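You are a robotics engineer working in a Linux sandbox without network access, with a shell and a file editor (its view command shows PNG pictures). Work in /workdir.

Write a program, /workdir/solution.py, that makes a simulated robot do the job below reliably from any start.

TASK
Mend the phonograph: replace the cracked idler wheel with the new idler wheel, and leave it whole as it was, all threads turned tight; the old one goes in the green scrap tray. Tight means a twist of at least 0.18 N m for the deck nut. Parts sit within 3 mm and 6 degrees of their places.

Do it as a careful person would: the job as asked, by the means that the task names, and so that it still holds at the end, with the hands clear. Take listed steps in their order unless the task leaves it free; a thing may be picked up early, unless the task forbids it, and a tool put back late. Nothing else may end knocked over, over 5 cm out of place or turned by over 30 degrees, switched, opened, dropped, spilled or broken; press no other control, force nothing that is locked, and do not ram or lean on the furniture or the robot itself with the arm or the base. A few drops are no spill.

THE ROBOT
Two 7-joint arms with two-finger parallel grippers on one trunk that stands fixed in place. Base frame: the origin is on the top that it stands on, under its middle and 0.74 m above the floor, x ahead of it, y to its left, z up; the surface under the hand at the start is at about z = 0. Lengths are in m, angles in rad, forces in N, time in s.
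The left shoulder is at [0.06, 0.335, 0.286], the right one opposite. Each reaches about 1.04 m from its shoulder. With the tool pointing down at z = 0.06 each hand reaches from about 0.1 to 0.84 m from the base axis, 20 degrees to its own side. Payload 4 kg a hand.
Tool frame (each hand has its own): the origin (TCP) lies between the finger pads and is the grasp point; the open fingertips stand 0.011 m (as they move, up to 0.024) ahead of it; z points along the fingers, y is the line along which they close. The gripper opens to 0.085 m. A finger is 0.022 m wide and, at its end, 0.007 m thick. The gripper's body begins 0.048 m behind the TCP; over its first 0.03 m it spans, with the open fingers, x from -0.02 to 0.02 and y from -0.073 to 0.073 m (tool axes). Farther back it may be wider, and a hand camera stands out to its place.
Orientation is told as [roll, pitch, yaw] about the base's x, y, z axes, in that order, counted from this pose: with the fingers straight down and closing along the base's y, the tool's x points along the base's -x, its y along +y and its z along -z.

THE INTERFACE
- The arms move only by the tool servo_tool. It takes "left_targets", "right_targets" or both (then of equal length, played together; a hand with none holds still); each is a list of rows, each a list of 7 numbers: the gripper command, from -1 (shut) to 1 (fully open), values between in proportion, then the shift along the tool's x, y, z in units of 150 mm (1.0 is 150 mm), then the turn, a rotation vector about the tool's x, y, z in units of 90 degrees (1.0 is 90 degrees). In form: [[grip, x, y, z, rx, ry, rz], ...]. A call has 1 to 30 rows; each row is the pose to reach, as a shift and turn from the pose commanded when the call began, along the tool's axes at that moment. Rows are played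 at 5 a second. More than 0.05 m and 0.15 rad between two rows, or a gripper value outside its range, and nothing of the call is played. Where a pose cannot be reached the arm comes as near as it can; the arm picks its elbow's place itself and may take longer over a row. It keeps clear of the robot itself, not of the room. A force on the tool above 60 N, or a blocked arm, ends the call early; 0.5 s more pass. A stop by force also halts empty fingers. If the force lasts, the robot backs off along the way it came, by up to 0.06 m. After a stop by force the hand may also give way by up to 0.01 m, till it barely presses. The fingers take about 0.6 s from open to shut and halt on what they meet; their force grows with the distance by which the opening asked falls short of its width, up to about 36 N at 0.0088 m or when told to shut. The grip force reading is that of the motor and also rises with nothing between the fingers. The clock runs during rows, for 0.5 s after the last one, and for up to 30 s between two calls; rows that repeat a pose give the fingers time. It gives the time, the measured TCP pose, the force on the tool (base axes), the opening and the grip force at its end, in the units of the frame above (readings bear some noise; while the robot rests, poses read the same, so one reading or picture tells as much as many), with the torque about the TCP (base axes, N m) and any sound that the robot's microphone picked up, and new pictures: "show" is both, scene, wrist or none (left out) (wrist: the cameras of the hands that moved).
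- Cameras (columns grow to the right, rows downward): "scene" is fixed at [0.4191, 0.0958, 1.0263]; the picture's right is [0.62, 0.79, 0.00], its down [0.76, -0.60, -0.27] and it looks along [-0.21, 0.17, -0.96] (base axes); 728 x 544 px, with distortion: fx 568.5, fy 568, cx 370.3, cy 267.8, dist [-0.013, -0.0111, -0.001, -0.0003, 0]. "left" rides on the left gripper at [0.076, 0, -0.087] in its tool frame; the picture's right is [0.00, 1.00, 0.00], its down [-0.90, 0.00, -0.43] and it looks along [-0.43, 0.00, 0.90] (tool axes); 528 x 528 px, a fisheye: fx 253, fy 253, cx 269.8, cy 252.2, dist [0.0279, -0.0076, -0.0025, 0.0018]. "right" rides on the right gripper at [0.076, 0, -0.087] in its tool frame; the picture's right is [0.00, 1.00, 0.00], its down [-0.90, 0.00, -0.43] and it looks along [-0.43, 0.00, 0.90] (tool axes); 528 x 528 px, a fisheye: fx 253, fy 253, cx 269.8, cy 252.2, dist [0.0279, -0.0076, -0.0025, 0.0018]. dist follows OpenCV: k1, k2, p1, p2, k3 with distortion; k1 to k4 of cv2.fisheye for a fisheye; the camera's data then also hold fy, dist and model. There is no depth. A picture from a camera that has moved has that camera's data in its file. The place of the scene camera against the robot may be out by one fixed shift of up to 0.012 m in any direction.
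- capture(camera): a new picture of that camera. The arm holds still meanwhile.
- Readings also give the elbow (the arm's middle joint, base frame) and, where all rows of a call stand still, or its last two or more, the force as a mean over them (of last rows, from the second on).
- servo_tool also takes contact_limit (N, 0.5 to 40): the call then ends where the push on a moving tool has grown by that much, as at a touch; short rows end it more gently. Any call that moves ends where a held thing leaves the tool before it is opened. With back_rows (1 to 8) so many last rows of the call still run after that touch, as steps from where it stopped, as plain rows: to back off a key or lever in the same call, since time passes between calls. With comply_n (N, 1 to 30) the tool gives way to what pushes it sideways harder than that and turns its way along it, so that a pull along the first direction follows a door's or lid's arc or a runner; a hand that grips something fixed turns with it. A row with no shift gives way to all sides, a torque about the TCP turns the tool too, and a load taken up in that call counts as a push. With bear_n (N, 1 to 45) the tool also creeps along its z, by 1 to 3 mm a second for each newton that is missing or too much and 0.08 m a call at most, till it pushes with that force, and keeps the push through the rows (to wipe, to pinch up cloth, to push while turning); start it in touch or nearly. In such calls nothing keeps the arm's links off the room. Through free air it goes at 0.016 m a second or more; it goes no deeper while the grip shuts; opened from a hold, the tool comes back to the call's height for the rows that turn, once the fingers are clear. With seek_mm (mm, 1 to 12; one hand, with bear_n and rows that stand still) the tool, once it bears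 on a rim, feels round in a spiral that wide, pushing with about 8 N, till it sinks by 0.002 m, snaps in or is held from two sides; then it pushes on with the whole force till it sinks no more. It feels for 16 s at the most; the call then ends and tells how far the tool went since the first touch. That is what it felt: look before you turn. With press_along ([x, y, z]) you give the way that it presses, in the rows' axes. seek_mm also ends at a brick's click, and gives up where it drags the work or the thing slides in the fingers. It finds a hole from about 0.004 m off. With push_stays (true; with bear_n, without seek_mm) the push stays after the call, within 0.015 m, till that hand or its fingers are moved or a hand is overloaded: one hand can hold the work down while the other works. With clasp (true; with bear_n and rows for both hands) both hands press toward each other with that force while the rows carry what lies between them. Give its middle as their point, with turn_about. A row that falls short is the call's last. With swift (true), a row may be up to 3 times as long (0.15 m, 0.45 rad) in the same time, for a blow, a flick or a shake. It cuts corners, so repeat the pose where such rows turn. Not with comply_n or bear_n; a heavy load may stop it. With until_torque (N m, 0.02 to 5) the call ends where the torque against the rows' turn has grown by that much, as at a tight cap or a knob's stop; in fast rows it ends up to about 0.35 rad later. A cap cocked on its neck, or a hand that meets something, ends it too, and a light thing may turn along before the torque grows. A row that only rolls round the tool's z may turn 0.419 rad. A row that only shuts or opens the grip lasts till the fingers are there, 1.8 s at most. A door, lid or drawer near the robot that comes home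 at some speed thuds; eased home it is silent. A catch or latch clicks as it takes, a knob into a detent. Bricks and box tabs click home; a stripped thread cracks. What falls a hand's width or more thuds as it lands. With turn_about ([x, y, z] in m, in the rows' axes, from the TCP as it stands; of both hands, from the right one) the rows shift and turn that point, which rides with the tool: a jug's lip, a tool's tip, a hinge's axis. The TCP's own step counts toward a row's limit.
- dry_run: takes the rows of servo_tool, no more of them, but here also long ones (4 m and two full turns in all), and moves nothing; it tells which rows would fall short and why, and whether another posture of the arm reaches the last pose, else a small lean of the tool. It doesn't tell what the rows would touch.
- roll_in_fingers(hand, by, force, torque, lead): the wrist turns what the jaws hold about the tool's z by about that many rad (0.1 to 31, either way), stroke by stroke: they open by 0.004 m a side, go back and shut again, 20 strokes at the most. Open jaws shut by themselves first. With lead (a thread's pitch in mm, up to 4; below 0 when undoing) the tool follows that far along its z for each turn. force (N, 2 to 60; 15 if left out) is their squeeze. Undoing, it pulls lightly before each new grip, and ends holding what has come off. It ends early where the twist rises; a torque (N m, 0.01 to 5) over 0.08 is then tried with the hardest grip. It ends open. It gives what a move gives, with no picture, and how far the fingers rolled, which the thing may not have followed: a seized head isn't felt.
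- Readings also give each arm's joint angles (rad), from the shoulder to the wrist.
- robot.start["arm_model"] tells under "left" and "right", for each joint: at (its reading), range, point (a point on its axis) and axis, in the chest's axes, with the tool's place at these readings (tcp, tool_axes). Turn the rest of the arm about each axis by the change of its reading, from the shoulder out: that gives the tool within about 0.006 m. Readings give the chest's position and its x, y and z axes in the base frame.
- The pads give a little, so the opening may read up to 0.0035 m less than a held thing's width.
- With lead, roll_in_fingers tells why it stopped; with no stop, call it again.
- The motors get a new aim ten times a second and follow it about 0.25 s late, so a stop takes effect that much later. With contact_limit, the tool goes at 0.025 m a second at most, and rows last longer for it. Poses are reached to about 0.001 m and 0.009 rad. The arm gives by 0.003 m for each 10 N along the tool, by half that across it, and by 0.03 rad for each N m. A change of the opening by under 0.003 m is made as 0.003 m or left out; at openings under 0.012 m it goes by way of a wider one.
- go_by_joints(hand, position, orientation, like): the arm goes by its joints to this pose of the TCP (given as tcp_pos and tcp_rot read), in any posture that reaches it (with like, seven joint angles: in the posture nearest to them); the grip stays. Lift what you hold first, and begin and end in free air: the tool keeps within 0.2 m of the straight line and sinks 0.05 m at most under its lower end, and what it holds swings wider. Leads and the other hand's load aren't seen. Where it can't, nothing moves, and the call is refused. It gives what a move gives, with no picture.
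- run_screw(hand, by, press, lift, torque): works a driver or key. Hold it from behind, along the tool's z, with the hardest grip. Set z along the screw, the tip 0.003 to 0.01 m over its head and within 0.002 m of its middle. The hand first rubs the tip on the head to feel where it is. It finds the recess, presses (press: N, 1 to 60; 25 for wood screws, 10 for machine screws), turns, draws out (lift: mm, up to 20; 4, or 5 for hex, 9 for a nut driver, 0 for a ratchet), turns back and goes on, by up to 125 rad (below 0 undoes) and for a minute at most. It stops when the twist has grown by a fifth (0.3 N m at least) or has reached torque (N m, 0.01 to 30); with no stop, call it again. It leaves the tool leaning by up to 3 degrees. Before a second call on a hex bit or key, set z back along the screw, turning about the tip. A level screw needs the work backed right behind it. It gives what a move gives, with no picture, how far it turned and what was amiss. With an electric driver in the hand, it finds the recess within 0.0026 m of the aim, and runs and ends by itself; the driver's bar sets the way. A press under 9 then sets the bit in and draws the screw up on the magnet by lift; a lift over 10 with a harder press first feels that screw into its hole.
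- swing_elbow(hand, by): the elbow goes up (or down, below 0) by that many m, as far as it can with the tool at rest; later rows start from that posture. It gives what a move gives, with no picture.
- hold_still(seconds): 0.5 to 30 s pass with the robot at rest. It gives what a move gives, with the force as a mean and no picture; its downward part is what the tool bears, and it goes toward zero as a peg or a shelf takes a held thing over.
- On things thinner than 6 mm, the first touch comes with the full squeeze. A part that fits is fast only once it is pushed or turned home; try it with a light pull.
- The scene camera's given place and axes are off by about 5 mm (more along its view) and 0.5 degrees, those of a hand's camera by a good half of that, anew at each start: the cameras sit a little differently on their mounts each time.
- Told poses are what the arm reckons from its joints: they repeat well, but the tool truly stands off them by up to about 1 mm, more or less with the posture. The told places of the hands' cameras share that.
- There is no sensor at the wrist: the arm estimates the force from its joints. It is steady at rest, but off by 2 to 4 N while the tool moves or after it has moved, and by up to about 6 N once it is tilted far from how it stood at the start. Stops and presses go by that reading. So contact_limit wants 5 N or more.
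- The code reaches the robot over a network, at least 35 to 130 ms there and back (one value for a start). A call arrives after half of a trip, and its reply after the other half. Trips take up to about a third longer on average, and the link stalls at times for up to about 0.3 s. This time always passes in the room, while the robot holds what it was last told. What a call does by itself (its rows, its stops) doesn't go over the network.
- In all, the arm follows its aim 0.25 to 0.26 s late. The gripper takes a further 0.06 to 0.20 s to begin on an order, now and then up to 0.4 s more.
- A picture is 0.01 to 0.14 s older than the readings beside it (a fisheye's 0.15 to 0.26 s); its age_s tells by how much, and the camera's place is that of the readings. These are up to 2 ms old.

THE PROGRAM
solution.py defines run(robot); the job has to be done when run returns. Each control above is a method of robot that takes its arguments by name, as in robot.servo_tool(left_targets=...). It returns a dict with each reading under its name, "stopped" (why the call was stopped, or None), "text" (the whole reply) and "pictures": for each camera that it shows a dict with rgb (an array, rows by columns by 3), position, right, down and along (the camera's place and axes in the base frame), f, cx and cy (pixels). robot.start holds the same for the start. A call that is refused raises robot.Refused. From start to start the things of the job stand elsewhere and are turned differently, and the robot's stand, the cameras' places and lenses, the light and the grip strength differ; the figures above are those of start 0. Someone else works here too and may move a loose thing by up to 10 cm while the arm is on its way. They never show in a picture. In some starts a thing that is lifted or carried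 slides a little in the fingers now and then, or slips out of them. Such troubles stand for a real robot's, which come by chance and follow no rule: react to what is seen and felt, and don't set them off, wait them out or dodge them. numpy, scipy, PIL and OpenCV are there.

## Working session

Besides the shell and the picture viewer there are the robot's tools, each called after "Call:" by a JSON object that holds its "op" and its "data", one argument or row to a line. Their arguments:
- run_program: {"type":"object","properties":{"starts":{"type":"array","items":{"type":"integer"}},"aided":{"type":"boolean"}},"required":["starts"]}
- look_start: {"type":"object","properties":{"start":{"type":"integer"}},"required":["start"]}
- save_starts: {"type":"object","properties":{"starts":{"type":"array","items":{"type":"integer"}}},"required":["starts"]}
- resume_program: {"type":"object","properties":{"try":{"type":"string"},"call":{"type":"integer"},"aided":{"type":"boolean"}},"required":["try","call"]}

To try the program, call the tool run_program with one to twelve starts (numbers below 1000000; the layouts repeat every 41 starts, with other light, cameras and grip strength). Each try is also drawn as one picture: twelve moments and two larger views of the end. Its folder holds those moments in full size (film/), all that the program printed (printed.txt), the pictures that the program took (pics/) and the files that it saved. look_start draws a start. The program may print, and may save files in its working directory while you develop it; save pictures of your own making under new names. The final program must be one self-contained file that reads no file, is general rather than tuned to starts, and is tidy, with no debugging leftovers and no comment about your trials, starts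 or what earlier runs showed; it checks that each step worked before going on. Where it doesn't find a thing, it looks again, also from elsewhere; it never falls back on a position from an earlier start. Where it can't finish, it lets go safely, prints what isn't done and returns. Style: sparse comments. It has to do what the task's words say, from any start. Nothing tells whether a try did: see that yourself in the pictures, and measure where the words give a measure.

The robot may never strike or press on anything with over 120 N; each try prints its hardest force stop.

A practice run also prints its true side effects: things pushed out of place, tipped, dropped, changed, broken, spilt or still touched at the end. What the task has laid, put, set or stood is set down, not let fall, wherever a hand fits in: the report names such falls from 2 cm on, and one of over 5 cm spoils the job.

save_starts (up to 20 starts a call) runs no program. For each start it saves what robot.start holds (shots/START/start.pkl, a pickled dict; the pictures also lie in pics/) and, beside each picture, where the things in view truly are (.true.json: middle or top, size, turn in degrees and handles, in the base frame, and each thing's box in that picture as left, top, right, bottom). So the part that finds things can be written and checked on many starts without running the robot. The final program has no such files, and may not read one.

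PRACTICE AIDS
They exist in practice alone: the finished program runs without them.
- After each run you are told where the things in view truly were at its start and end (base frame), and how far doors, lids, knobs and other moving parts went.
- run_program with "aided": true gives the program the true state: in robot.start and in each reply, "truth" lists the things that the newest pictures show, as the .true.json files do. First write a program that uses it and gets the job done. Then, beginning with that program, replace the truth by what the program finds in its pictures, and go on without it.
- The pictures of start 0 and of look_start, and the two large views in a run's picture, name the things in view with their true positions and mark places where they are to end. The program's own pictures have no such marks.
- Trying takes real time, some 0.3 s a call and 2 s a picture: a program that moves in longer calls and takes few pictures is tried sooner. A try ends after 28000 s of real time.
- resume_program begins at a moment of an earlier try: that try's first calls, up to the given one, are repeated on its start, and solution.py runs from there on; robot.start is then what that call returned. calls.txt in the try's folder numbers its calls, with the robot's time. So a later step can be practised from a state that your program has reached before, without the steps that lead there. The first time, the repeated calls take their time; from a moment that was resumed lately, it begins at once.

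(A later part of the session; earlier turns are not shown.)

```bash
cd /workdir; cat src/g_motion.py src/h_find.py src/h_lost.py
```

```text
# ---------------------------------------------------------------- moving an arm


class Arm:
    """One arm: what it last read, and the pose and opening that it was last told."""

    def __init__(self, robot, hand):
        self.robot, self.hand = robot, hand
        self.side = np.sign(SHOULDER[hand][1])
        self.ready = ready_pose(hand)
        self.folded = False
        self.opening = FULL_OPENING
        self.mount = None
        self.sounds = []
        self.note(robot.start)
        self.aim = self.pose

    def note(self, reply):
        pos, angles, self.joints, self.force, self.width = (
            np.asarray(reply[f"{self.hand}_{key}"], float) for key in ("tcp_pos", "tcp_rot", "joint angles", "ft_force", "grip_width"))
        self.pose = pos, Rotation.from_euler("xyz", angles).as_matrix() @ FLIP
        self.stopped = reply.get("stopped") or ""
        self.sounds += [row for row in reply.get("text", "").splitlines() if row.startswith("heard")]

    def heard(self, sound):
        return any(sound in row for row in self.sounds)

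    def play(self, poses, **options):
        """Runs through the poses and tells whether it got to their end."""
        for first in range(0, len(poses), 30):
            (pos, rot), rows, spin = self.aim, [], np.zeros(3)
            for self.aim in poses[first:first + 30]:
                short = Rotation.from_matrix(rot.T @ self.aim[1]).as_rotvec()
                spin = short * (1 - 2 * np.pi / np.linalg.norm(short)) if short @ spin < -4 else short
                rows.append([2 * self.opening / FULL_OPENING - 1, *(self.aim[0] - pos) @ rot / 0.15, *spin / (np.pi / 2)])
            reply = self.robot.servo_tool(**{f"{self.hand}_targets": np.array(rows).tolist()}, **options)
            self.note(reply)
            if self.stopped or "out of reach" in reply["text"]:
                self.aim = self.pose
                return False
        return True

    def shift(self, by, step=0.045, rest=0, **options):
        end = self.aim[0] + by, self.aim[1]
        return self.play(line(self.aim, end, step) + [end] * rest, **options)

    def grip(self, opening):
        self.opening = opening
        self.play([self.aim])

    def travel(self, pose, opening, solids, load=None):
        """Goes to the pose clear of the solids, and tells whether it got there."""
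        for _ in range(3):
            self.aim = self.pose
            path = route(self.hand, self.aim, pose, opening, solids, load)
            if path is None:
                via = self.ready[0], tool_axes(stance(self.ready[1])[0], stance(pose[1])[1])
                legs = [route(self.hand, *leg, opening, solids, load) for leg in ((self.aim, via), (via, pose))]
                if None in legs:
                    return False
                path = legs[0] + legs[1]
            self.play(path + [pose] * 2)
            if np.linalg.norm(self.pose[0] - pose[0]) < 0.006:
                return True
            if "left the tool" in self.stopped:
                break
        return False

    def settle(self, pos, rot):
        """Comes to the pose and works off what the readings show to be missing."""
        self.play(line(self.aim, (pos, rot), 0.012, 0.05) + [(pos, rot)])
        for _ in range(4):
            miss, spin = pos - self.pose[0], rot @ self.pose[1].T
            askew = Rotation.from_matrix(spin).magnitude() > 0.013
            if np.linalg.norm(miss * [1, 1, 0.4]) < 0.0004 and not askew:
                return
            end = self.aim[0] + 0.8 * miss, spin @ self.aim[1] if askew else self.aim[1]
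            self.play(line(self.aim, end, 0.012, 0.05) + [end])
        if np.linalg.norm(pos - self.pose[0]) > 0.002:
            raise Mishap(f"the {self.hand} hand does not reach its place")

    def build_up(self, step, count):
        """Aims higher or lower step by step, giving way to what pushes the hand sideways; yields the upward force on it."""
        slack, push = self.force, np.zeros(3)
        for _ in range(count):
            self.shift(step * UP + 0.0002 * push * [1, 1, 0], 0.001, rest=1)
            push = self.force - slack
            yield push[2]

    def feel_round(self):
        """Bears down lightly and circles till what the hand holds sinks."""
        self.play([self.aim] * 2, bear_n=6, seek_mm=4, press_along=(-self.aim[1][2]).tolist())
        self.aim = self.pose

    def twirl(self, pivot, lean, angle, sink=0.0, step=0.4, **options):
        """Lets the fingers come to their opening, then turns clockwise about the upright through the pivot (tool's frame)."""
        pos, rot = self.aim
        down = turn(1, lean)[2]
        pivot = pivot if lean else np.zeros(3)
        count = int(abs(angle) / (min(step, 0.135) if lean else step)) + 1
        poses = []
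        for share in np.linspace(0, 1, count + 1):
            turned = rot @ Rotation.from_rotvec(share * angle * down).as_matrix()
            poses.append((pos + (rot - turned) @ pivot + share * sink * rot @ down, turned))
        return self.play(poses, **options)

    def jump(self, joints):
        pos, rot, _, _ = forward(self.hand, joints)
        angles = Rotation.from_matrix(rot @ FLIP).as_euler("xyz")
        try:
            reply = self.robot.go_by_joints(hand=self.hand, position=pos.tolist(), orientation=angles.tolist(), like=joints.tolist())
        except self.robot.Refused as refusal:
            raise Mishap(f"the {self.hand} arm has no room to swing") from refusal
        self.note(reply)
        self.aim = self.pose
        if np.linalg.norm(self.pose[0] - pos) > 0.03:
            raise Trouble(f"the {self.hand} arm is held up")

    def unfold(self):
        self.jump(inverse(self.hand, *self.ready))
        self.folded = False

    def fold(self):
        """From the ready pose to one high above the table, out of the other arm's way."""
        self.jump(np.array([0, -0.1, 0, 0.75, 0, 1.6, np.copysign(1.2, self.joints[6])]))
        self.folded = True

    def raise_elbow(self):
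        highest = forward(self.hand, inverse(self.hand, *self.pose))[2]
        elbow = forward(self.hand, self.joints)[2]
        if np.linalg.norm(highest - elbow) > 0.1:
            self.note(self.robot.swing_elbow(hand=self.hand, by=float(highest[2] - elbow[2] + 0.01)))

    def look(self, picture=None):
        """A picture whose camera is placed by the TCP's reading, so that what it shows is in the frame the hand moves in."""
        picture = picture or self.robot.capture(camera=self.hand)["pictures"][self.hand]
        view = View({**picture, "position": self.pose[0] + self.pose[1] @ CAMERA_PLACE}, self.mount)
        view.hide_hand(*self.pose, self.width)
        return view


# ---------------------------------------------------------------- finding the things

LEVELS = (0.0, 0.004, 0.016, 0.021, 0.055, 0.059, 0.078)


def best_sweep(views, pattern, centre, reach, step, yaws, least, allowed=None):
    pose, score = max((sweep([view], pattern, centre, reach, step, yaws, allowed) for view in views), key=lambda hit: hit[1])
    return pose if score >= least else None


def find_leaflet(bench, views):
    def faces_case(places, yaw):
        return (bench.case[:2] - places[..., :2]) @ [np.sin(yaw), -np.cos(yaw)] > 0.15

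    yaws = bench.case[3] + np.radians(np.arange(-60, 61, 3))
    pose, score = sweep(views, LEAFLET_PATTERN, bench.case, 0.65, 0.008, yaws, faces_case)
    return pose if score > 0.6 else None


def find_tray(views, centre, reach):
    return best_sweep(views, TRAY_PATTERN, centre, reach, 0.004, ALL_YAWS[:23], 0.72)


def fit_case(bench, view, pose):
    """The case's pose near this one, or None if the picture does not bear it out."""
    edges = bench.case_edges()
    for start in (pose, None):
        if start is None:
            start = snap(view, edges, pose, 0.018, 0.0015, np.radians(np.arange(-5, 6)))
        fitted, _, support = refine([view], edges, start, [0.003, 0.003, 0, 0.015], spans=(4, 2.5, 1.5))
        if support > 0.5:
            return fitted
    return None


def fit_part(part, view, pose, reach=0.004):
    """The part's pose near this one, and how well the picture bears it out."""
    turns = np.radians(np.arange(-4, 5)) if part.is_plate else (0.0,)
    pose = snap(view, part.edges, pose, reach, 0.0007, turns)
    pose, _, support = refine([view], part.edges, pose, [0.002, 0.002, 0, 0.02 * part.is_plate])
    shown = len(facing(view, part.edges, pose)[0]) / len(part.edges)
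    return pose, support * ramp(shown, 0.2, 0.45)


def fit_held(part, view, pose):
    """Likewise for a part in the fingers, where it may have slid down."""
    fits = [refine([view], part.edges, pose - [0, 0, drop, 0], [0.0003, 0.0003, 0.002, 0.02 * part.is_plate])
            for drop in (0.0, 0.003, 0.006)]
    pose, _, support = max(fits, key=lambda fit: fit[2])
    return pose, support


def free_places(bench, part, level):
    """A test for sweep: whether the part could lie there at this height, apart from the other parts."""
    solids = bench.solids(without=[part])

    def allowed(places, _):
        lies = gaps(places + (level + 0.002) * UP, solids) > -0.001
        if level > 0:
            lies &= gaps(places + (level - 0.002) * UP, solids) < 0.001
        return lies

    return allowed


def seek_part(bench, part, view, around, reach, levels=(0.0,)):
    """Where the picture shows the part lying within reach of a place, or None."""
    step = 0.005 if part.radius > 0.05 or part.is_plate else 0.002
    yaws = around[3] + ALL_YAWS[23:68] if part.is_plate else (around[3],)
    fits = []
    for level in levels:
        pattern = [(tone, points + level * UP) for tone, points in (part.pattern[:-1] if level else part.pattern)]
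        allowed = free_places(bench, part, level)
        guess = best_sweep([view], pattern, around, reach, step, yaws, 0.4, allowed)
        if guess is not None:
            pose, support = fit_part(part, view, guess + [0, 0, level, 0], min(4 * step, 0.015))
            fits.append((pose, support * allowed(pose[:3] * [1, 1, 0], 0)))
    pose, support = max(fits, key=lambda fit: fit[1], default=(None, 0))
    return pose if support > 0.5 else None


# ---------------------------------------------------------------- a part that has fallen or been moved


@cache
def wires(part):
    """The lines that may show on a part: points, tangents, the normals of the two faces that meet there, and which are creases."""
    out = hoop(1.0, 0.0, 24)
    round_about, rows = np.cross(UP, out), []
    for radius, low, high in part.shape.drums:
        rows += [(radius * out + z * UP, round_about, out, way * UP, 1) for z, way in ((low, -1), (high, 1))]
        for z in np.linspace(low, high, 2 + int(np.clip(4 * (high - low) / radius, 1, 4)))[1:-1]:
            rows.append((radius * out + z * UP, UP, out @ turn(2, np.pi / 24), out @ turn(2, -np.pi / 24), 0))
    for radius, z, way in part.shape.marks:
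        rows.append((radius * out[::2] + z * UP, round_about[::2], way * UP, way * UP, 1))
    if part.is_plate:
        rim = frame(*part.half, part.slab / 2, 12)
        rows.append((rim, np.where(abs(rim[:, :1]) == part.half[0], [0, 1, 0], [1, 0, 0]), UP, -UP, 0))
    return np.concatenate([np.broadcast_arrays(*row) for row in rows], 1)


def showing(part, eye):
    """The points and tangents of those lines that show from this eye, all in the part's frame."""
    points, tangents, *normals, crease = wires(part)
    rays = (eye - points) / np.linalg.norm(eye - points, axis=1, keepdims=True)
    along, first, second = (np.sum(rays * vectors, 1) for vectors in (tangents, *normals))
    keep = ((first * second < 0) | (crease[:, 0] > 0) & (second > 0.25)) & (abs(along) < 0.9)
    x, y, z = np.moveaxis(points[keep] + np.multiply.outer([0.002, 0.005, 0.009, 0.014, 0.02], rays[keep]), -1, 0)
    clear = ~np.any([(np.hypot(x, y) < 0.97 * radius) & (z > low) & (z < high) for radius, low, high in part.shape.drums], (0, 1))
    return points[keep][clear], tangents[keep][clear]


def agreement(part, views, feet, rots, slack):
    """For some like poses: how many of the part's lines the pictures show beyond chance, and which share of them."""
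    found = []
    for view in views:
        points, tangents = showing(part, (view.camera()[0] - feet[0]) @ rots[0])
        pixels = view.project(feet[:, None] + points @ np.swapaxes(rots, 1, 2))
        along = view.project(feet[0] + (points + 1e-4 * tangents) @ rots[0].T) - pixels[0]
        found.append(view.edge_at(pixels, along[:, ::-1] * [-1, 1], slack))
    found = np.hstack(found)
    seen = np.maximum(np.isfinite(found).sum(1), 0.5 * found.shape[1])
    return np.nansum(found - 0.35, 1) / len(views), np.nansum(found, 1) / seen


def suspects(part, views, solids, around, reach):
    """The places where the pictures agree on something round of the part's size and colour, best first."""
    radius = part.shape.landmark[0]
    axis = np.arange(-reach, reach, 0.003)
    places = lattice(around[0] + axis, around[1] + axis, np.arange(0.004, 0.135, 0.003))
    toned, count = 0, 0
    for view in views:
        pixels = view.project(places)
        seen, tone = view.sees(pixels), view.tone(part.shape.tone).astype(np.float32)
        toned, count = toned + seen * view.read(cv2.dilate(tone, np.ones((2 * int(700 * radius) + 1,) * 2)), pixels), count + seen
    places = places[toned > 0.35 * np.maximum(count, 2)]
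    gap = np.minimum(gaps(places, solids), places[:, 2])
    places, rims = places[(gap > 0.003) & (gap < part.height + part.size / 2 + 0.008)], []
    for view in views:
        size = radius * view.lens["f"] / np.linalg.norm(places - view.camera()[0], axis=1)
        rim = view.project(places)[:, None] + np.multiply.outer(size, COMPASS)
        rims.append(view.edge_at(rim, COMPASS, 2 * int(np.clip(radius * 200, 1, 3)) + 1))
    rims = np.hstack(rims)
    score = np.nansum(rims, 1) / np.maximum(np.isfinite(rims).sum(1), 2 * len(COMPASS))
    while score.any():
        best = places[np.argmax(score)]
        yield best
        score[np.linalg.norm((places - best) * [1, 1, 0.5], axis=1) < max(radius, 0.008)] = 0


def attitudes(part, tilt):
    """Ways in which the part may lie at this tilt."""
    count = max(round(2 * np.pi * np.sin(tilt) / (0.22 if part.is_large else 0.5)), 1)
    yaws = np.arange(24) * np.pi / 24 if part.is_plate else [0.0]
    return [Rotation.from_rotvec(tilt * way).as_matrix() @ turn(2, yaw) for way in hoop(1.0, 0.0, count) for yaw in yaws]


def lowest(part, rot):
    """The height of the part's lowest point above its foot."""
    return np.min(wires(part)[0] @ rot[2]) if rot[2, 2] < 1 else 0.0


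def home_in(part, views, foot, rot, resting):
    """Tries ever closer poses round the best so far; a resting part keeps its tilt. Gives their agreement and the pose."""
    random, spread = np.random.default_rng(0), 0.005 if part.is_large else 0.002
    tip, pivot = 0.0 if resting else min(2 * spread / part.size, 0.2), part.shape.landmark[1] * UP
    spin = 0.05 if part.is_plate else 0.2 * np.hypot(*rot[:2, 2])
    steps = random.standard_normal((160, 6)) * [spread, spread, 2 * spread, tip, tip, spin]
    for slack in (15, 9, 9, 5, 5, 3, 3, 1, 1, 1)[0 if part.is_large else 3:]:
        steps[0] = 0
        rots = Rotation.from_rotvec(steps[:, 3:]).as_matrix() @ rot
        scores, _ = agreement(part, views, foot + steps[:, :3] + (rot - rots) @ pivot, rots, slack)
        best = steps[np.argsort(-scores)[:16]]
        turned = Rotation.from_rotvec(best[:, 3:].mean(0)).as_matrix() @ rot
        foot, rot = foot + best[:, :3].mean(0) + (rot - turned) @ pivot, turned
        steps = random.standard_normal((160, 16)) @ (best - best.mean(0)) * 0.3
    score, share = agreement(part, views, foot[None], rot[None], 1)
    return score[0], share[0], foot, rot


def locate(bench, part, views, around, reach):
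    """The part's foot and axes, however it lies, or None."""
    shape, solids, seat = part.shape, bench.solids(without=[part]), bench.seat_of(part)
    marked = list(islice(suspects(part, views, solids, around, reach), 3 if part.is_plate else 10))
    if np.linalg.norm((seat - around)[:2]) < reach:
        marked.append(seat[:3] + (shape.landmark[1] + 0.004) * UP)
    nearby = lattice(*[[0] if part.is_plate else [0, -0.0025, 0.0025]] * 2, [0, -0.005, 0.005, -0.01, 0.01])
    propped = (0.2, 0.4, 0.6) if part.is_large else (0.5, 1.0, 2.1, 2.6)
    guesses = []
    for tilt in (*shape.rests, *(tilt for tilt in propped if tilt < shape.rests[-1] + 0.7)):
        starts = []
        for place in marked:
            tried = []
            for rot in attitudes(part, tilt):
                feet = place + nearby - shape.landmark[1] * rot[:, 2]
                scores, _ = agreement(part, views, feet, rot[None], 15 if part.is_large else 5)
                tried.append((scores.max(), feet[np.argmax(scores)], rot))
            starts.append(max(tried, key=lambda start: start[0]))
        starts.sort(key=lambda start: -start[0])
        resting = tilt in shape.rests
        for _, foot, rot in starts[:6 if resting else 3]:
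            score, share, foot, rot = home_in(part, views, foot, rot, resting)
            core = foot + (wires(part)[0] * [0.8, 0.8, 0.4] + 0.3 * part.height * UP) @ rot.T
            gap = min(gaps(foot + wires(part)[0] @ rot.T, solids).min(), foot[2] + lowest(part, rot))
            likely = (1.0 if resting else 0.8) * ramp(np.mean(gaps(core, solids) < 0), 0.5, 0.15) * ramp(abs(gap), 0.018, 0.002)
            guesses.append((score * likely, share, foot, rot))
    DBG["guesses"], DBG["sus"] = sorted(guesses, key=lambda guess: -guess[0]), marked
    score, share, foot, rot = max(guesses, key=lambda guess: guess[0], default=(0, 0, None, None))
    return (foot, rot) if score > 4 and share > 0.45 else None


DBG = {}
```

```bash
cd /workdir; sed -n 1,290p src/i_job.py
```

```text
# ---------------------------------------------------------------- the job

STRIP_ORDER = ("spindle cap", "adaptor ring", "platter", "rear nut", "front nut", "deck plate", "keeper cap")
TOUCH, HOLD_DOWN, HARDEST_PULL, HARDEST_PUSH = 8.0, 25.0, 40.0, 46.0
PROBES = np.vstack([np.zeros((2, 3)), hoop(0.002, 0.0, 4)])
DECK_TURNS = np.radians([0.8, -0.8, 1.6, -1.6, 2.4, -2.4])


class Job:
    def __init__(self, robot):
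        self.robot = robot
        self.bench = Bench()
        self.arms = {hand: Arm(robot, hand) for hand in HANDS}
        self.arm = None
        self.held = self.foot = self.load = self.origin = self.heading = None

    # -- getting about

    def use(self, hand):
        arm, other = self.arms[hand], self.arms[OTHER[hand]]
        if not other.folded:
            self.arm = other
            self.go(other.ready, FULL_OPENING)
            other.fold()
        if arm.folded:
            arm.unfold()
        self.arm = arm

    def go(self, pose, opening=None):
        """Travels clear of everything, with what the hand holds."""
        arm, part, load = self.arm, self.held, self.load
        self.heading = arm.hand, *pose
        if part is None:
            arm.raise_elbow()
            arm.opening, load = opening, None
        arrived = arm.travel(pose, part.width if part else opening, self.bench.solids(arm.hand, [part]), load)
        self.check_grip()
        if not arrived:
            raise Mishap(f"the {arm.hand} hand finds no way")

    def foot_now(self):
        return self.arm.pose[0] + self.arm.pose[1] @ self.foot

    def check_grip(self):
        if self.held is not None and abs(self.arm.width - self.held.width) > 0.004:
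            raise Mishap(f"the {self.held.name} is no longer in the hand")

    # -- looking

    def without_arms(self, views):
        for view, arm in product(views, self.arms.values()):
            view.hide_arm(arm.hand, arm.joints)
        return views

    def survey(self):
        """Raises both hands and finds the case, the leaflet, the tray and the new wheel from above."""
        bench, wheel, first = self.bench, self.bench.parts["new wheel"], self.robot.start["pictures"]
        wide = self.without_arms([View(first["scene"]), *(arm.look(first[hand]) for hand, arm in self.arms.items())])
        for arm in self.arms.values():
            azimuth, radius = bearing(arm.hand, arm.aim[0])
            inward = max(radius - 0.5, 0) * np.array([np.cos(azimuth), np.sin(azimuth), 0])
            arm.shift((0.42 - arm.aim[0][2]) * UP - inward)
        self.unfold_both()
        wide += self.without_arms([View(self.robot.capture(camera="scene")["pictures"]["scene"])])
        views = self.without_arms([arm.look() for arm in self.arms.values()])
        lookouts = product((0.38, 0.26), ([0.45, 0.0, 0], [0.25, 0.0, 0], [0.45, 0.45, 0], [0.15, 0.6, 0]), HANDS)
        while True:
            if bench.case is None:
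                bench.case = best_sweep(views, CASE_PATTERN, (0.35, 0), 0.6, 0.006, ALL_YAWS, 0.75)
            if bench.tray is None:
                bench.tray = find_tray(views, (0.3, 0), 0.7)
            if bench.case is not None:
                bench.leaflet = find_leaflet(bench, wide + views)
                wheel.pose = best_sweep(views, wheel.pattern, bench.case, 0.55, 0.002, (0.0,), 0.55, free_places(bench, wheel, 0.0))
            if all(pose is not None for pose in (bench.case, bench.tray, wheel.pose)):
                return wide + views
            height, spot, hand = next(lookouts, (None, None, None))
            if hand is None:
                raise Trouble("the phonograph, the tray or the new wheel is not to be seen")
            self.use(hand)
            views += self.views_of(np.multiply(spot, [1, self.arm.side, 1]), [(height, 0.0)])

    def unfold_both(self):
        waiting = sorted(self.arms.values(), key=lambda arm: arm.side * arm.pose[0][1])
        for _ in range(5):
            arm = waiting.pop(0)
            try:
                arm.unfold()
            except Mishap:
                waiting.append(arm)
            if not waiting:
                return
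        raise Trouble("the arms cannot be raised")

    def views_of(self, spot, stands):
        """Yields a picture of the spot for each height and twist of the hand that can be reached."""
        for height, twist in stands:
            pose = vantage(self.bench, self.arm.hand, spot, height, twist)
            if pose is not None:
                self.go(pose, FULL_OPENING)
                yield from self.without_arms([self.arm.look()])

    def calibrate(self, hand):
        """Finds how the hand's camera sits on its mount from pictures of the case taken all round."""
        bench = self.bench
        self.use(hand)
        way = np.sign(twist_for(hand, self.arm.aim[0], stance(self.arm.aim[1])[0]))
        views = []
        for aside, height, twist in ((0.07, 0.28, 1.7), (0, 0.16, 1.7), (-0.07, 0.2, 0.0), (0, 0.15, 0.0), (0, 0.16, -1.7)):
            views += self.views_of(carry(bench.case, [0.01 + aside, 0, 0]), [(height, way * twist)])
        edges = bench.case_edges()
        for view in views:
            start = snap(view, edges, bench.case, 0.021, 0.0015, np.radians(np.arange(-4, 5)))
            pose, mount, support = refine(views, edges, start, [0.01, 0.01, 0, 0.05], [0.003] * 3 + [0.006] * 3, (10, 7, 4, 2, 1.5))
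            if support > 0.6:
                bench.case, self.arm.mount = pose, mount
                for fitted in views:
                    fitted.mount = mount
                return views
        raise Trouble(f"the {hand} camera does not show the phonograph clearly")

    def prepare(self):
        bench = self.bench
        views = self.survey()
        for hand in sorted(HANDS, key=lambda hand: -abs(bearing(hand, bench.case)[1] - 0.45)):
            views += self.calibrate(hand)
        bench.chart(views)
        for name in ("deck plate", "platter"):
            part = bench.parts[name]
            above = [other for other in bench.parts.values() if other.seat[2] > part.seat[2]]
            part.berth = choose(bench, part, "table", self.arm.hand, above).target

    def sight_case(self, view):
        """Updates the case's pose from this picture, or from others if it is not where it was."""
        bench = self.bench
        pose = fit_case(bench, view, bench.case)
        if pose is not None:
            bench.case = pose
            return
        for view in self.views_of(bench.case, [(0.3, 0.0), (0.3, 1.5), (0.3, -1.5)]):
            for guess in (bench.case, best_sweep([view], CASE_PATTERN, bench.case, 0.2, 0.004, ALL_YAWS, 0.6)):
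                pose = None if guess is None else fit_case(bench, view, guess)
                if pose is not None:
                    bench.case = pose
                    raise Mishap("the phonograph had to be sought")
        raise Trouble("the phonograph is not to be seen")

    def sight_tray(self, view):
        bench = self.bench
        pose = find_tray([view], bench.tray, 0.13)
        if pose is not None:
            bench.tray = pose
            return
        for view in self.views_of(bench.tray, [(0.3, 0.0), (0.3, 1.5), (0.3, -1.5)]):
            pose = find_tray([view], bench.tray, 0.3)
            if pose is not None:
                bench.tray = pose
                raise Mishap("the tray had to be sought")
        raise Trouble("the tray is not to be seen")

    def sight_part(self, part):
        """Updates the part's pose from a picture; it must still be near enough for the plan."""
        bench, view = self.bench, self.arm.look()
        expected = bench.pose_of(part)
        if part.seated:
            self.sight_case(view)
            if part.screwed_on:
                pose, support = fit_part(part, view, bench.pose_of(part), 0.002)
                if support > 0.5:
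                    bench.case[:2] += (pose - bench.pose_of(part))[:2]
        else:
            pose, support = fit_part(part, view, expected)
            part.pose = pose if support > 0.6 else seek_part(bench, part, view, expected, 0.15, [expected[2]])
            if part.pose is None:
                self.search(part, expected)
                raise Mishap(f"the {part.name} had to be sought")
        change = bench.pose_of(part) - expected
        if np.linalg.norm(change[:3]) > 0.012 or abs(wrap(change[3])) > 0.15:
            raise Mishap(f"the {part.name} is not where it was")

    def search(self, part, around):
        """Looks for a lost part on its pin, and then ever wider round a place."""
        bench = self.bench
        part.seated, part.pose = False, None
        stands = [(0.18, 0.0), (0.18, 1.6), (0.18, -1.6)]
        for spot, reach in [(around, 0.16), *((carry(around, point), 0.2) for point in hoop(0.2, 0.0, 6))]:
            for view in self.views_of(spot, stands if spot is around else stands[:1]):
                if self.seen_on_pin(part, view):
                    return
                part.pose = seek_part(bench, part, view, np.r_[spot[:3], around[3]], reach, LEVELS)
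                if part.pose is not None:
                    return
        raise Trouble(f"the {part.name} is not to be seen")

    def seen_on_pin(self, part, view):
        seat = self.bench.seat_of(part)
        raised = THREAD if part.fastening == "thread" else 0.0
        pose, support = fit_part(part, view, seat + [0, 0, raised, 0], 0.003)
        if support > 0.6 and np.linalg.norm((pose - seat)[:2]) < 0.003:
            part.seated, part.undone = True, raised
        return part.seated

    # -- handling

    def seize(self, part, yaw, lean):
        """Sinks the open fingers round the part."""
        arm, pose = self.arm, self.bench.pose_of(part)
        pos, rot = grasp_pose(part, pose, yaw, lean)
        above = part.height - part.hold + 0.004
        arm.settle(pos + above * UP, rot)
        arm.shift(-above * UP, 0.004, contact_limit=TOUCH)
        if arm.pose[0][2] > pos[2] + 0.002:
            raise Mishap(f"the fingers meet something at the {part.name}")
        self.foot = (pose[:3] - arm.pose[0]) @ arm.pose[1] * [1, 0, 1]

    def take(self, part, plan):
        arm, bench = self.arm, self.bench
        strokes = stroke_range(bench, arm.hand, part, plan.lean)[:2] if part.screwed_on else None

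        def yaw():
            return strokes[0] if strokes else bench.pose_of(part)[3] + plan.turn

        pos, rot = grasp_pose(part, bench.pose_of(part), yaw(), plan.lean)
        self.go((pos + LOOK_HEIGHT * UP, rot), part.opening)
        self.sight_part(part)
        self.seize(part, yaw(), plan.lean)
        self.origin = None if part.seated else part.pose
        if strokes:
            self.unscrew(part, plan.lean, strokes[1] - strokes[0])
        elif plan.brace:
            with self.case_held_down(plan.brace):
                self.lift(part)
        else:
            self.lift(part)
        part.pose = np.array([*self.foot_now(), stance(arm.pose[1])[0] - plan.turn])
        part.seated, part.berth, part.lifts_case, self.held = False, None, False, part
        self.load = (carry(part.pose, part.outline()) - arm.pose[0]) @ arm.pose[1]
        self.check_grip()

    @contextmanager
    def case_held_down(self, brace):
        """Has the other hand bear on the phonograph meanwhile."""
        arm, helper = self.arm, self.arms[OTHER[self.arm.hand]]
        solids = self.bench.solids(helper.hand) + arm_solids(arm.hand, arm.joints, arm.width)
        hover = brace[0] + BRACE_RUN * brace[1][:, 2], brace[1]
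        helper.unfold()
        helper.opening, way_back = 0.0, []
        try:
            if not helper.travel(brace, 0.0, solids):
                raise Mishap("the other hand does not get to the phonograph")
            way_back = [hover, brace]
            if not helper.play(line(helper.aim, hover, 0.005), contact_limit=12):
                raise Mishap("the other hand meets something")
            helper.shift(-0.016 * UP, 0.002, contact_limit=TOUCH)
            if not any(push > HOLD_DOWN for push in helper.build_up(-0.003, 12)):
                raise Mishap("the other hand does not bear on the phonograph")
            yield
        finally:
            for pose in way_back:
                helper.play(line(helper.aim, pose, 0.008))
            if not helper.travel(helper.ready, 0.0, solids):
                raise Trouble("the other hand finds no way back")
            helper.fold()

    def lift(self, part):
        arm = self.arm
        arm.grip(0.0)
        if abs(arm.width - part.width) > 0.004:
            raise Mishap(f"the fingers missed the {part.name}")
        start = arm.aim
        if part.seated and part.fastening == "snap":
            free = self.pull_off(part)
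        else:
            free = arm.shift((part.entry * part.seated + 0.006) * UP, 0.005, contact_limit=14) or arm.width < part.width - 0.004
        if not free:
            if arm.width > part.width - 0.004:
                arm.play(line(arm.aim, start, 0.003), contact_limit=30)
            raise Mishap(f"the {part.name} does not come off")

    def pull_off(self, part):
        """Pulls ever harder and tells whether the part came free; notes it if the case rises with it."""
        arm = self.arm
        arm.sounds.clear()
        level = arm.pose[0][2]
        for push in arm.build_up(0.002, 11):
            risen = arm.pose[0][2] > level + 0.0015
            if risen or push < -HARDEST_PULL:
                break
        free = arm.heard("pop") or risen and push > -7 and arm.width > part.width - 0.004
        part.lifts_case |= risen and not free
```

```bash
cd /workdir; sed -n 291,560p src/i_job.py
```

```text
        return free

    def unscrew(self, nut, lean, stroke):
        arm = self.arm
        lead = PITCH * stroke / (2 * np.pi)
        for _ in range(int((THREAD + 3 * PITCH) / lead)):
            arm.opening = 0.0
            turned = arm.twirl(self.foot, lean, -stroke, -lead)
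            if not turned or abs(arm.width - nut.width) > 0.003:
                raise Mishap(f"the {nut.name} does not turn")
            nut.undone += lead
            if nut.undone > THREAD + 0.4 * PITCH:
                start = arm.aim
                if arm.shift(0.004 * UP, 0.001, contact_limit=7) and arm.shift(0.008 * UP, 0.003, contact_limit=TOUCH):
                    nut.undone = 0.0
                    return
                if abs(arm.width - nut.width) > 0.004:
                    return
                arm.settle(*start)
                nut.undone -= PITCH
            arm.opening = nut.width + 0.009
            arm.twirl(self.foot, lean, stroke)
        raise Mishap(f"the {nut.name} does not come off")

    def over(self, pose, height, plan):
        """The tool's pose at which the held part stands this high above that pose."""
        rot = tool_axes(pose[3] + plan.turn, plan.lean)
        return pose[:3] + height * UP - rot @ self.foot, rot

    def let_go(self):
        arm, part = self.arm, self.held
        self.held = None
        arm.grip(part.opening)
        arm.shift((part.height + 0.008) * UP, 0.012)

    def set_down(self, part, plan):
        arm = self.arm
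        if plan.goal == "tray":
            self.go(self.over(plan.target, 0.09, plan))
            view = arm.look()
            view.hide(arm.pose[0] + self.load @ arm.pose[1].T)
            self.sight_tray(view)
            plan.target[:2] = self.bench.tray[:2]
        self.go(self.over(plan.target, 0.014, plan))
        arm.shift(-0.026 * UP, 0.0022, contact_limit=6)
        self.check_grip()
        foot = self.foot_now()
        if abs(foot[2] - plan.target[2]) > 0.009:
            if plan.goal == "table":
                self.bench.bins.append(post(ORIGIN, foot[:2], 0.02, 0.003))
            raise Mishap(f"the {part.name} does not stand on the {plan.goal}")
        part.pose = np.array([*foot[:2], *plan.target[2:]])
        self.let_go()
        if plan.goal == "tray":
            self.check_tray(part)

    def check_tray(self, part):
        self.arm.shift(0.03 * UP)
        self.sight_tray(self.arm.look())
        self.sight_part(part)
        if np.linalg.norm((part.pose - self.bench.tray)[:2]) > 0.03:
            raise Mishap(f"the {part.name} lies beside the tray")

    def sight_grip(self, part, view, plan):
        """Finds how the part sits in the fingers, and blanks it out of the picture."""
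        arm = self.arm
        expected = np.array([*self.foot_now(), stance(arm.pose[1])[0] - plan.turn])
        pose, support = fit_held(part, view, expected)
        view.hide(carry(expected, np.vstack([part.outline() - 0.005 * UP, part.outline() + part.height * UP])))
        if support < 0.5:
            return
        change = pose - expected
        if np.linalg.norm(change[:2]) > 0.003:
            raise Mishap(f"the {part.name} has shifted in the fingers")
        if change[2] < -0.0027:
            self.foot = self.foot + change[2] * arm.pose[1][2]
            self.load = self.load + change[2] * arm.pose[1][2]
        if part.is_plate:
            plan.turn -= change[3]

    def fit(self, part, plan):
        arm, bench = self.arm, self.bench
        strokes = stroke_range(bench, arm.hand, part, plan.lean)[:2] if part.fastening == "thread" else None
        spin = 0.0 if part.is_plate else (strokes[1] - plan.turn if strokes else plan.target[3]) - bench.case[3]
        for probe in PROBES:
            self.go(self.over(bench.seat_of(part) + [0, 0, 0, spin], max(LOOK_HEIGHT, part.entry + 0.016), plan))
            view = arm.look()
            self.sight_grip(part, view, plan)
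            if part.radius < 0.05 and not part.is_plate:
                self.sight_case(view)
            arm.sounds.clear()
            if self.thread_on(part, bench.seat_of(part) + [*probe, spin], plan):
                break
        else:
            raise Mishap(f"the {part.name} does not go onto its pin")
        part.seated = True
        if strokes:
            part.undone, self.held = THREAD, None
            self.screw_down(part, plan.lean, *strokes)
            self.held = part
        foot = self.foot_now()
        self.let_go()
        if part.fastening == "snap" and not arm.heard("snap"):
            self.press_home(part, foot, plan.lean)

    def thread_on(self, part, seat, plan):
        """Lowers the part over its pin, feeling round for the way in if it lands on top, and tells whether it went down."""
        arm = self.arm
        rest = {"none": 0.0, "snap": 0.001, "thread": THREAD}[part.fastening]
        down = rest + min(0.004, (part.entry - rest) / 2)

        def height():
            self.check_grip()
            return self.foot_now()[2] - seat[2]

        def lower():
            arm.shift((rest - 0.006 - height()) * UP, 0.002, contact_limit=TOUCH)

        arm.settle(*self.over(seat, part.entry + 0.005, plan))
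        lower()
        if height() > max(down, part.entry - 0.003):
            arm.feel_round()
            if rest + 0.002 < height() < part.entry - 0.002:
                lower()
        for angle in DECK_TURNS if part.is_plate else ():
            if down < height() < STUD_HEIGHT + 0.005:
                arm.shift((STUD_HEIGHT + 0.003 - height()) * UP, 0.004)
                arm.twirl(self.foot, plan.lean, wrap(stance(arm.aim[1])[0] - plan.turn - seat[3] - angle))
                lower()
        if height() < down:
            return True
        arm.shift((part.entry + 0.008 - height()) * UP, 0.004)
        return False

    def press_home(self, part, foot, lean):
        """Pushes on the part's top with the shut fingertips till it snaps."""
        arm = self.arm
        rot = arm.aim[1]
        arm.grip(0.0)
        tip = [-0.011 * np.sign(lean), 0, fingertip(0.0)]
        arm.settle(foot + (part.height + 0.004) * UP - rot @ tip, rot)
        arm.shift(-0.012 * UP, 0.002, contact_limit=TOUCH)
        touch = arm.pose
        for _ in range(12):
            if arm.heard("snap") or arm.force[2] > HARDEST_PUSH or arm.pose[0][2] < touch[0][2] - 0.004:
                break
            arm.shift(-0.003 * UP, 0.001, rest=1)
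        arm.play(line(arm.aim, (touch[0] + 0.012 * UP, rot), 0.006))
        if not arm.heard("snap"):
            raise Mishap(f"the {part.name} does not snap home")

    def screw_down(self, nut, lean, low, high):
        """Runs the nut down in quick strokes, and tries to tighten it whenever the twist rises."""
        arm = self.arm
        turns, thread_turns = 0.0, THREAD / PITCH
        while turns < thread_turns + 2.5:
            angle, push = high - low, 0.0008 * (turns < 1.4)
            arm.opening = 0.0
            free = arm.twirl(self.foot, lean, angle, min(PITCH * angle / (2 * np.pi), nut.undone) + push,
                             until_torque=0.25 if turns > thread_turns - 1.4 else 0.45)
            if abs(arm.width - nut.width) > 0.003 or not (free or "torque" in arm.stopped):
                raise Mishap(f"the {nut.name} does not turn")
            if not free:
                angle = angle / 2 + wrap(high - stance(arm.pose[1])[0] - angle / 2)
            turns += angle / (2 * np.pi)
            nut.undone = max(THREAD - PITCH * turns, 0.0)
            arm.opening = nut.width + 0.009
            arm.twirl(self.foot, lean, -angle, -push)
            if not free or turns > thread_turns + 0.4:
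                arm.settle(*grasp_pose(nut, self.bench.pose_of(nut), high, lean))
                tight, angle = self.tighten(lean, min(high - low, 0.9))
                if tight and nut.undone > 1.2 * PITCH:
                    raise Mishap(f"the {nut.name} jams on its thread")
                if tight:
                    nut.undone = 0.0
                    return
                turns += angle / (2 * np.pi)
                arm.opening = nut.width + 0.009
                arm.twirl(self.foot, lean, -angle)
        nut.undone = THREAD
        raise Mishap(f"the {nut.name} does not take its thread")

    def tighten(self, lean, most):
        """Turns in small steps till the shut fingers ride up the nut's corners, which takes about 0.4 N m."""
        arm = self.arm
        arm.grip(0.0)
        narrowest, angle = arm.width, 0.0
        while angle < most and arm.width < narrowest + 0.00065:
            arm.twirl(self.foot, lean, 0.07)
            narrowest, angle = min(narrowest, arm.width), angle + 0.07
        return arm.width >= narrowest + 0.00065, angle

    def bring(self, name, goal):
        """Brings a part to its seat, the tray or the table, trying anew after a mishap."""
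        bench, part = self.bench, self.bench.parts[name]
        for _ in range(10):
            plan = choose(bench, part, goal, self.arm.hand)
            try:
                self.use(plan.hand)
                self.preview(part, plan)
                self.take(part, plan)
                if plan.goal == "seat":
                    self.fit(part, plan)
                else:
                    self.set_down(part, plan)
                if plan.goal == goal:
                    return
            except Mishap as mishap:
                print(f"Trying again: {mishap}.")
                part.failed.append(self.heading)
                self.recover(plan)
        raise Trouble(f"the {name} could not be brought to the {goal}")

    def preview(self, part, plan):
        """Looks at the case beforehand if the part will hide it."""
        if plan.goal == "seat" and (part.is_plate or part.radius > 0.05):
            pos, rot = grasp_pose(part, plan.target, plan.target[3] + plan.turn, plan.lean)
            self.go((pos + 0.07 * UP, rot), FULL_OPENING)
            self.sight_case(self.arm.look())

    def recover(self, plan):
        """Ends with the hand empty and raised, and with each part's place known."""
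        arm, bench, part = self.arm, self.bench, self.held
        for margin in (0.025, None, 0.012, 0.012):
            if part is None or abs(arm.width - part.width) > 0.004:
                break
            part.pose = np.array([*self.foot_now(), stance(arm.pose[1])[0] - plan.turn])
            twist = twist_for(arm.hand, arm.pose[0], stance(arm.pose[1])[0])
            berth = find_berth(bench, part, arm.hand, plan.lean, plan.turn, twist, margin=margin) if margin else self.origin
            if berth is not None:
                with suppress(Mishap):
                    self.set_down(part, Plan(arm.hand, plan.lean, plan.turn, berth, "table"))
                    return
        if part is not None and abs(arm.width - part.width) < 0.004:
            raise Trouble(f"there is no place for the {part.name}")
        lost = None if part is None else np.array([*self.foot_now()[:2], 0, stance(arm.pose[1])[0] - plan.turn])
        self.held = None
        arm.grip(min(arm.width + 0.012, FULL_OPENING))
        arm.shift(0.025 * UP, 0.012)
        if lost is not None:
            self.search(part, lost)

    def withdraw(self):
        """Takes the hand away; if it still holds a part, it lowers that onto whatever lies below first."""
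        arm = self.arm
        if self.held is not None:
            arm.shift(-(self.foot_now()[2] + 0.005) * UP, 0.004, contact_limit=TOUCH)
            self.let_go()
        if arm is not None:
            self.go(arm.ready, min(arm.width, FULL_OPENING))


def run(robot):
    job = Job(robot)
    steps = [(name, "table") for name in STRIP_ORDER] + [("old wheel", "tray"), ("new wheel", "seat")]
    steps += [(name, "seat") for name in reversed(STRIP_ORDER)]
    try:
        job.prepare()
        while steps:
            job.bring(*steps[0])
            steps.pop(0)
    except (Trouble, robot.Refused) as trouble:
        print(f"Stopped: {trouble}. Not done:", ", ".join(f"{name} to the {goal}" for name, goal in steps))
    try:
        job.withdraw()
    except (Trouble, robot.Refused) as trouble:
        print(f"The hand could not be taken away: {trouble}.")
```

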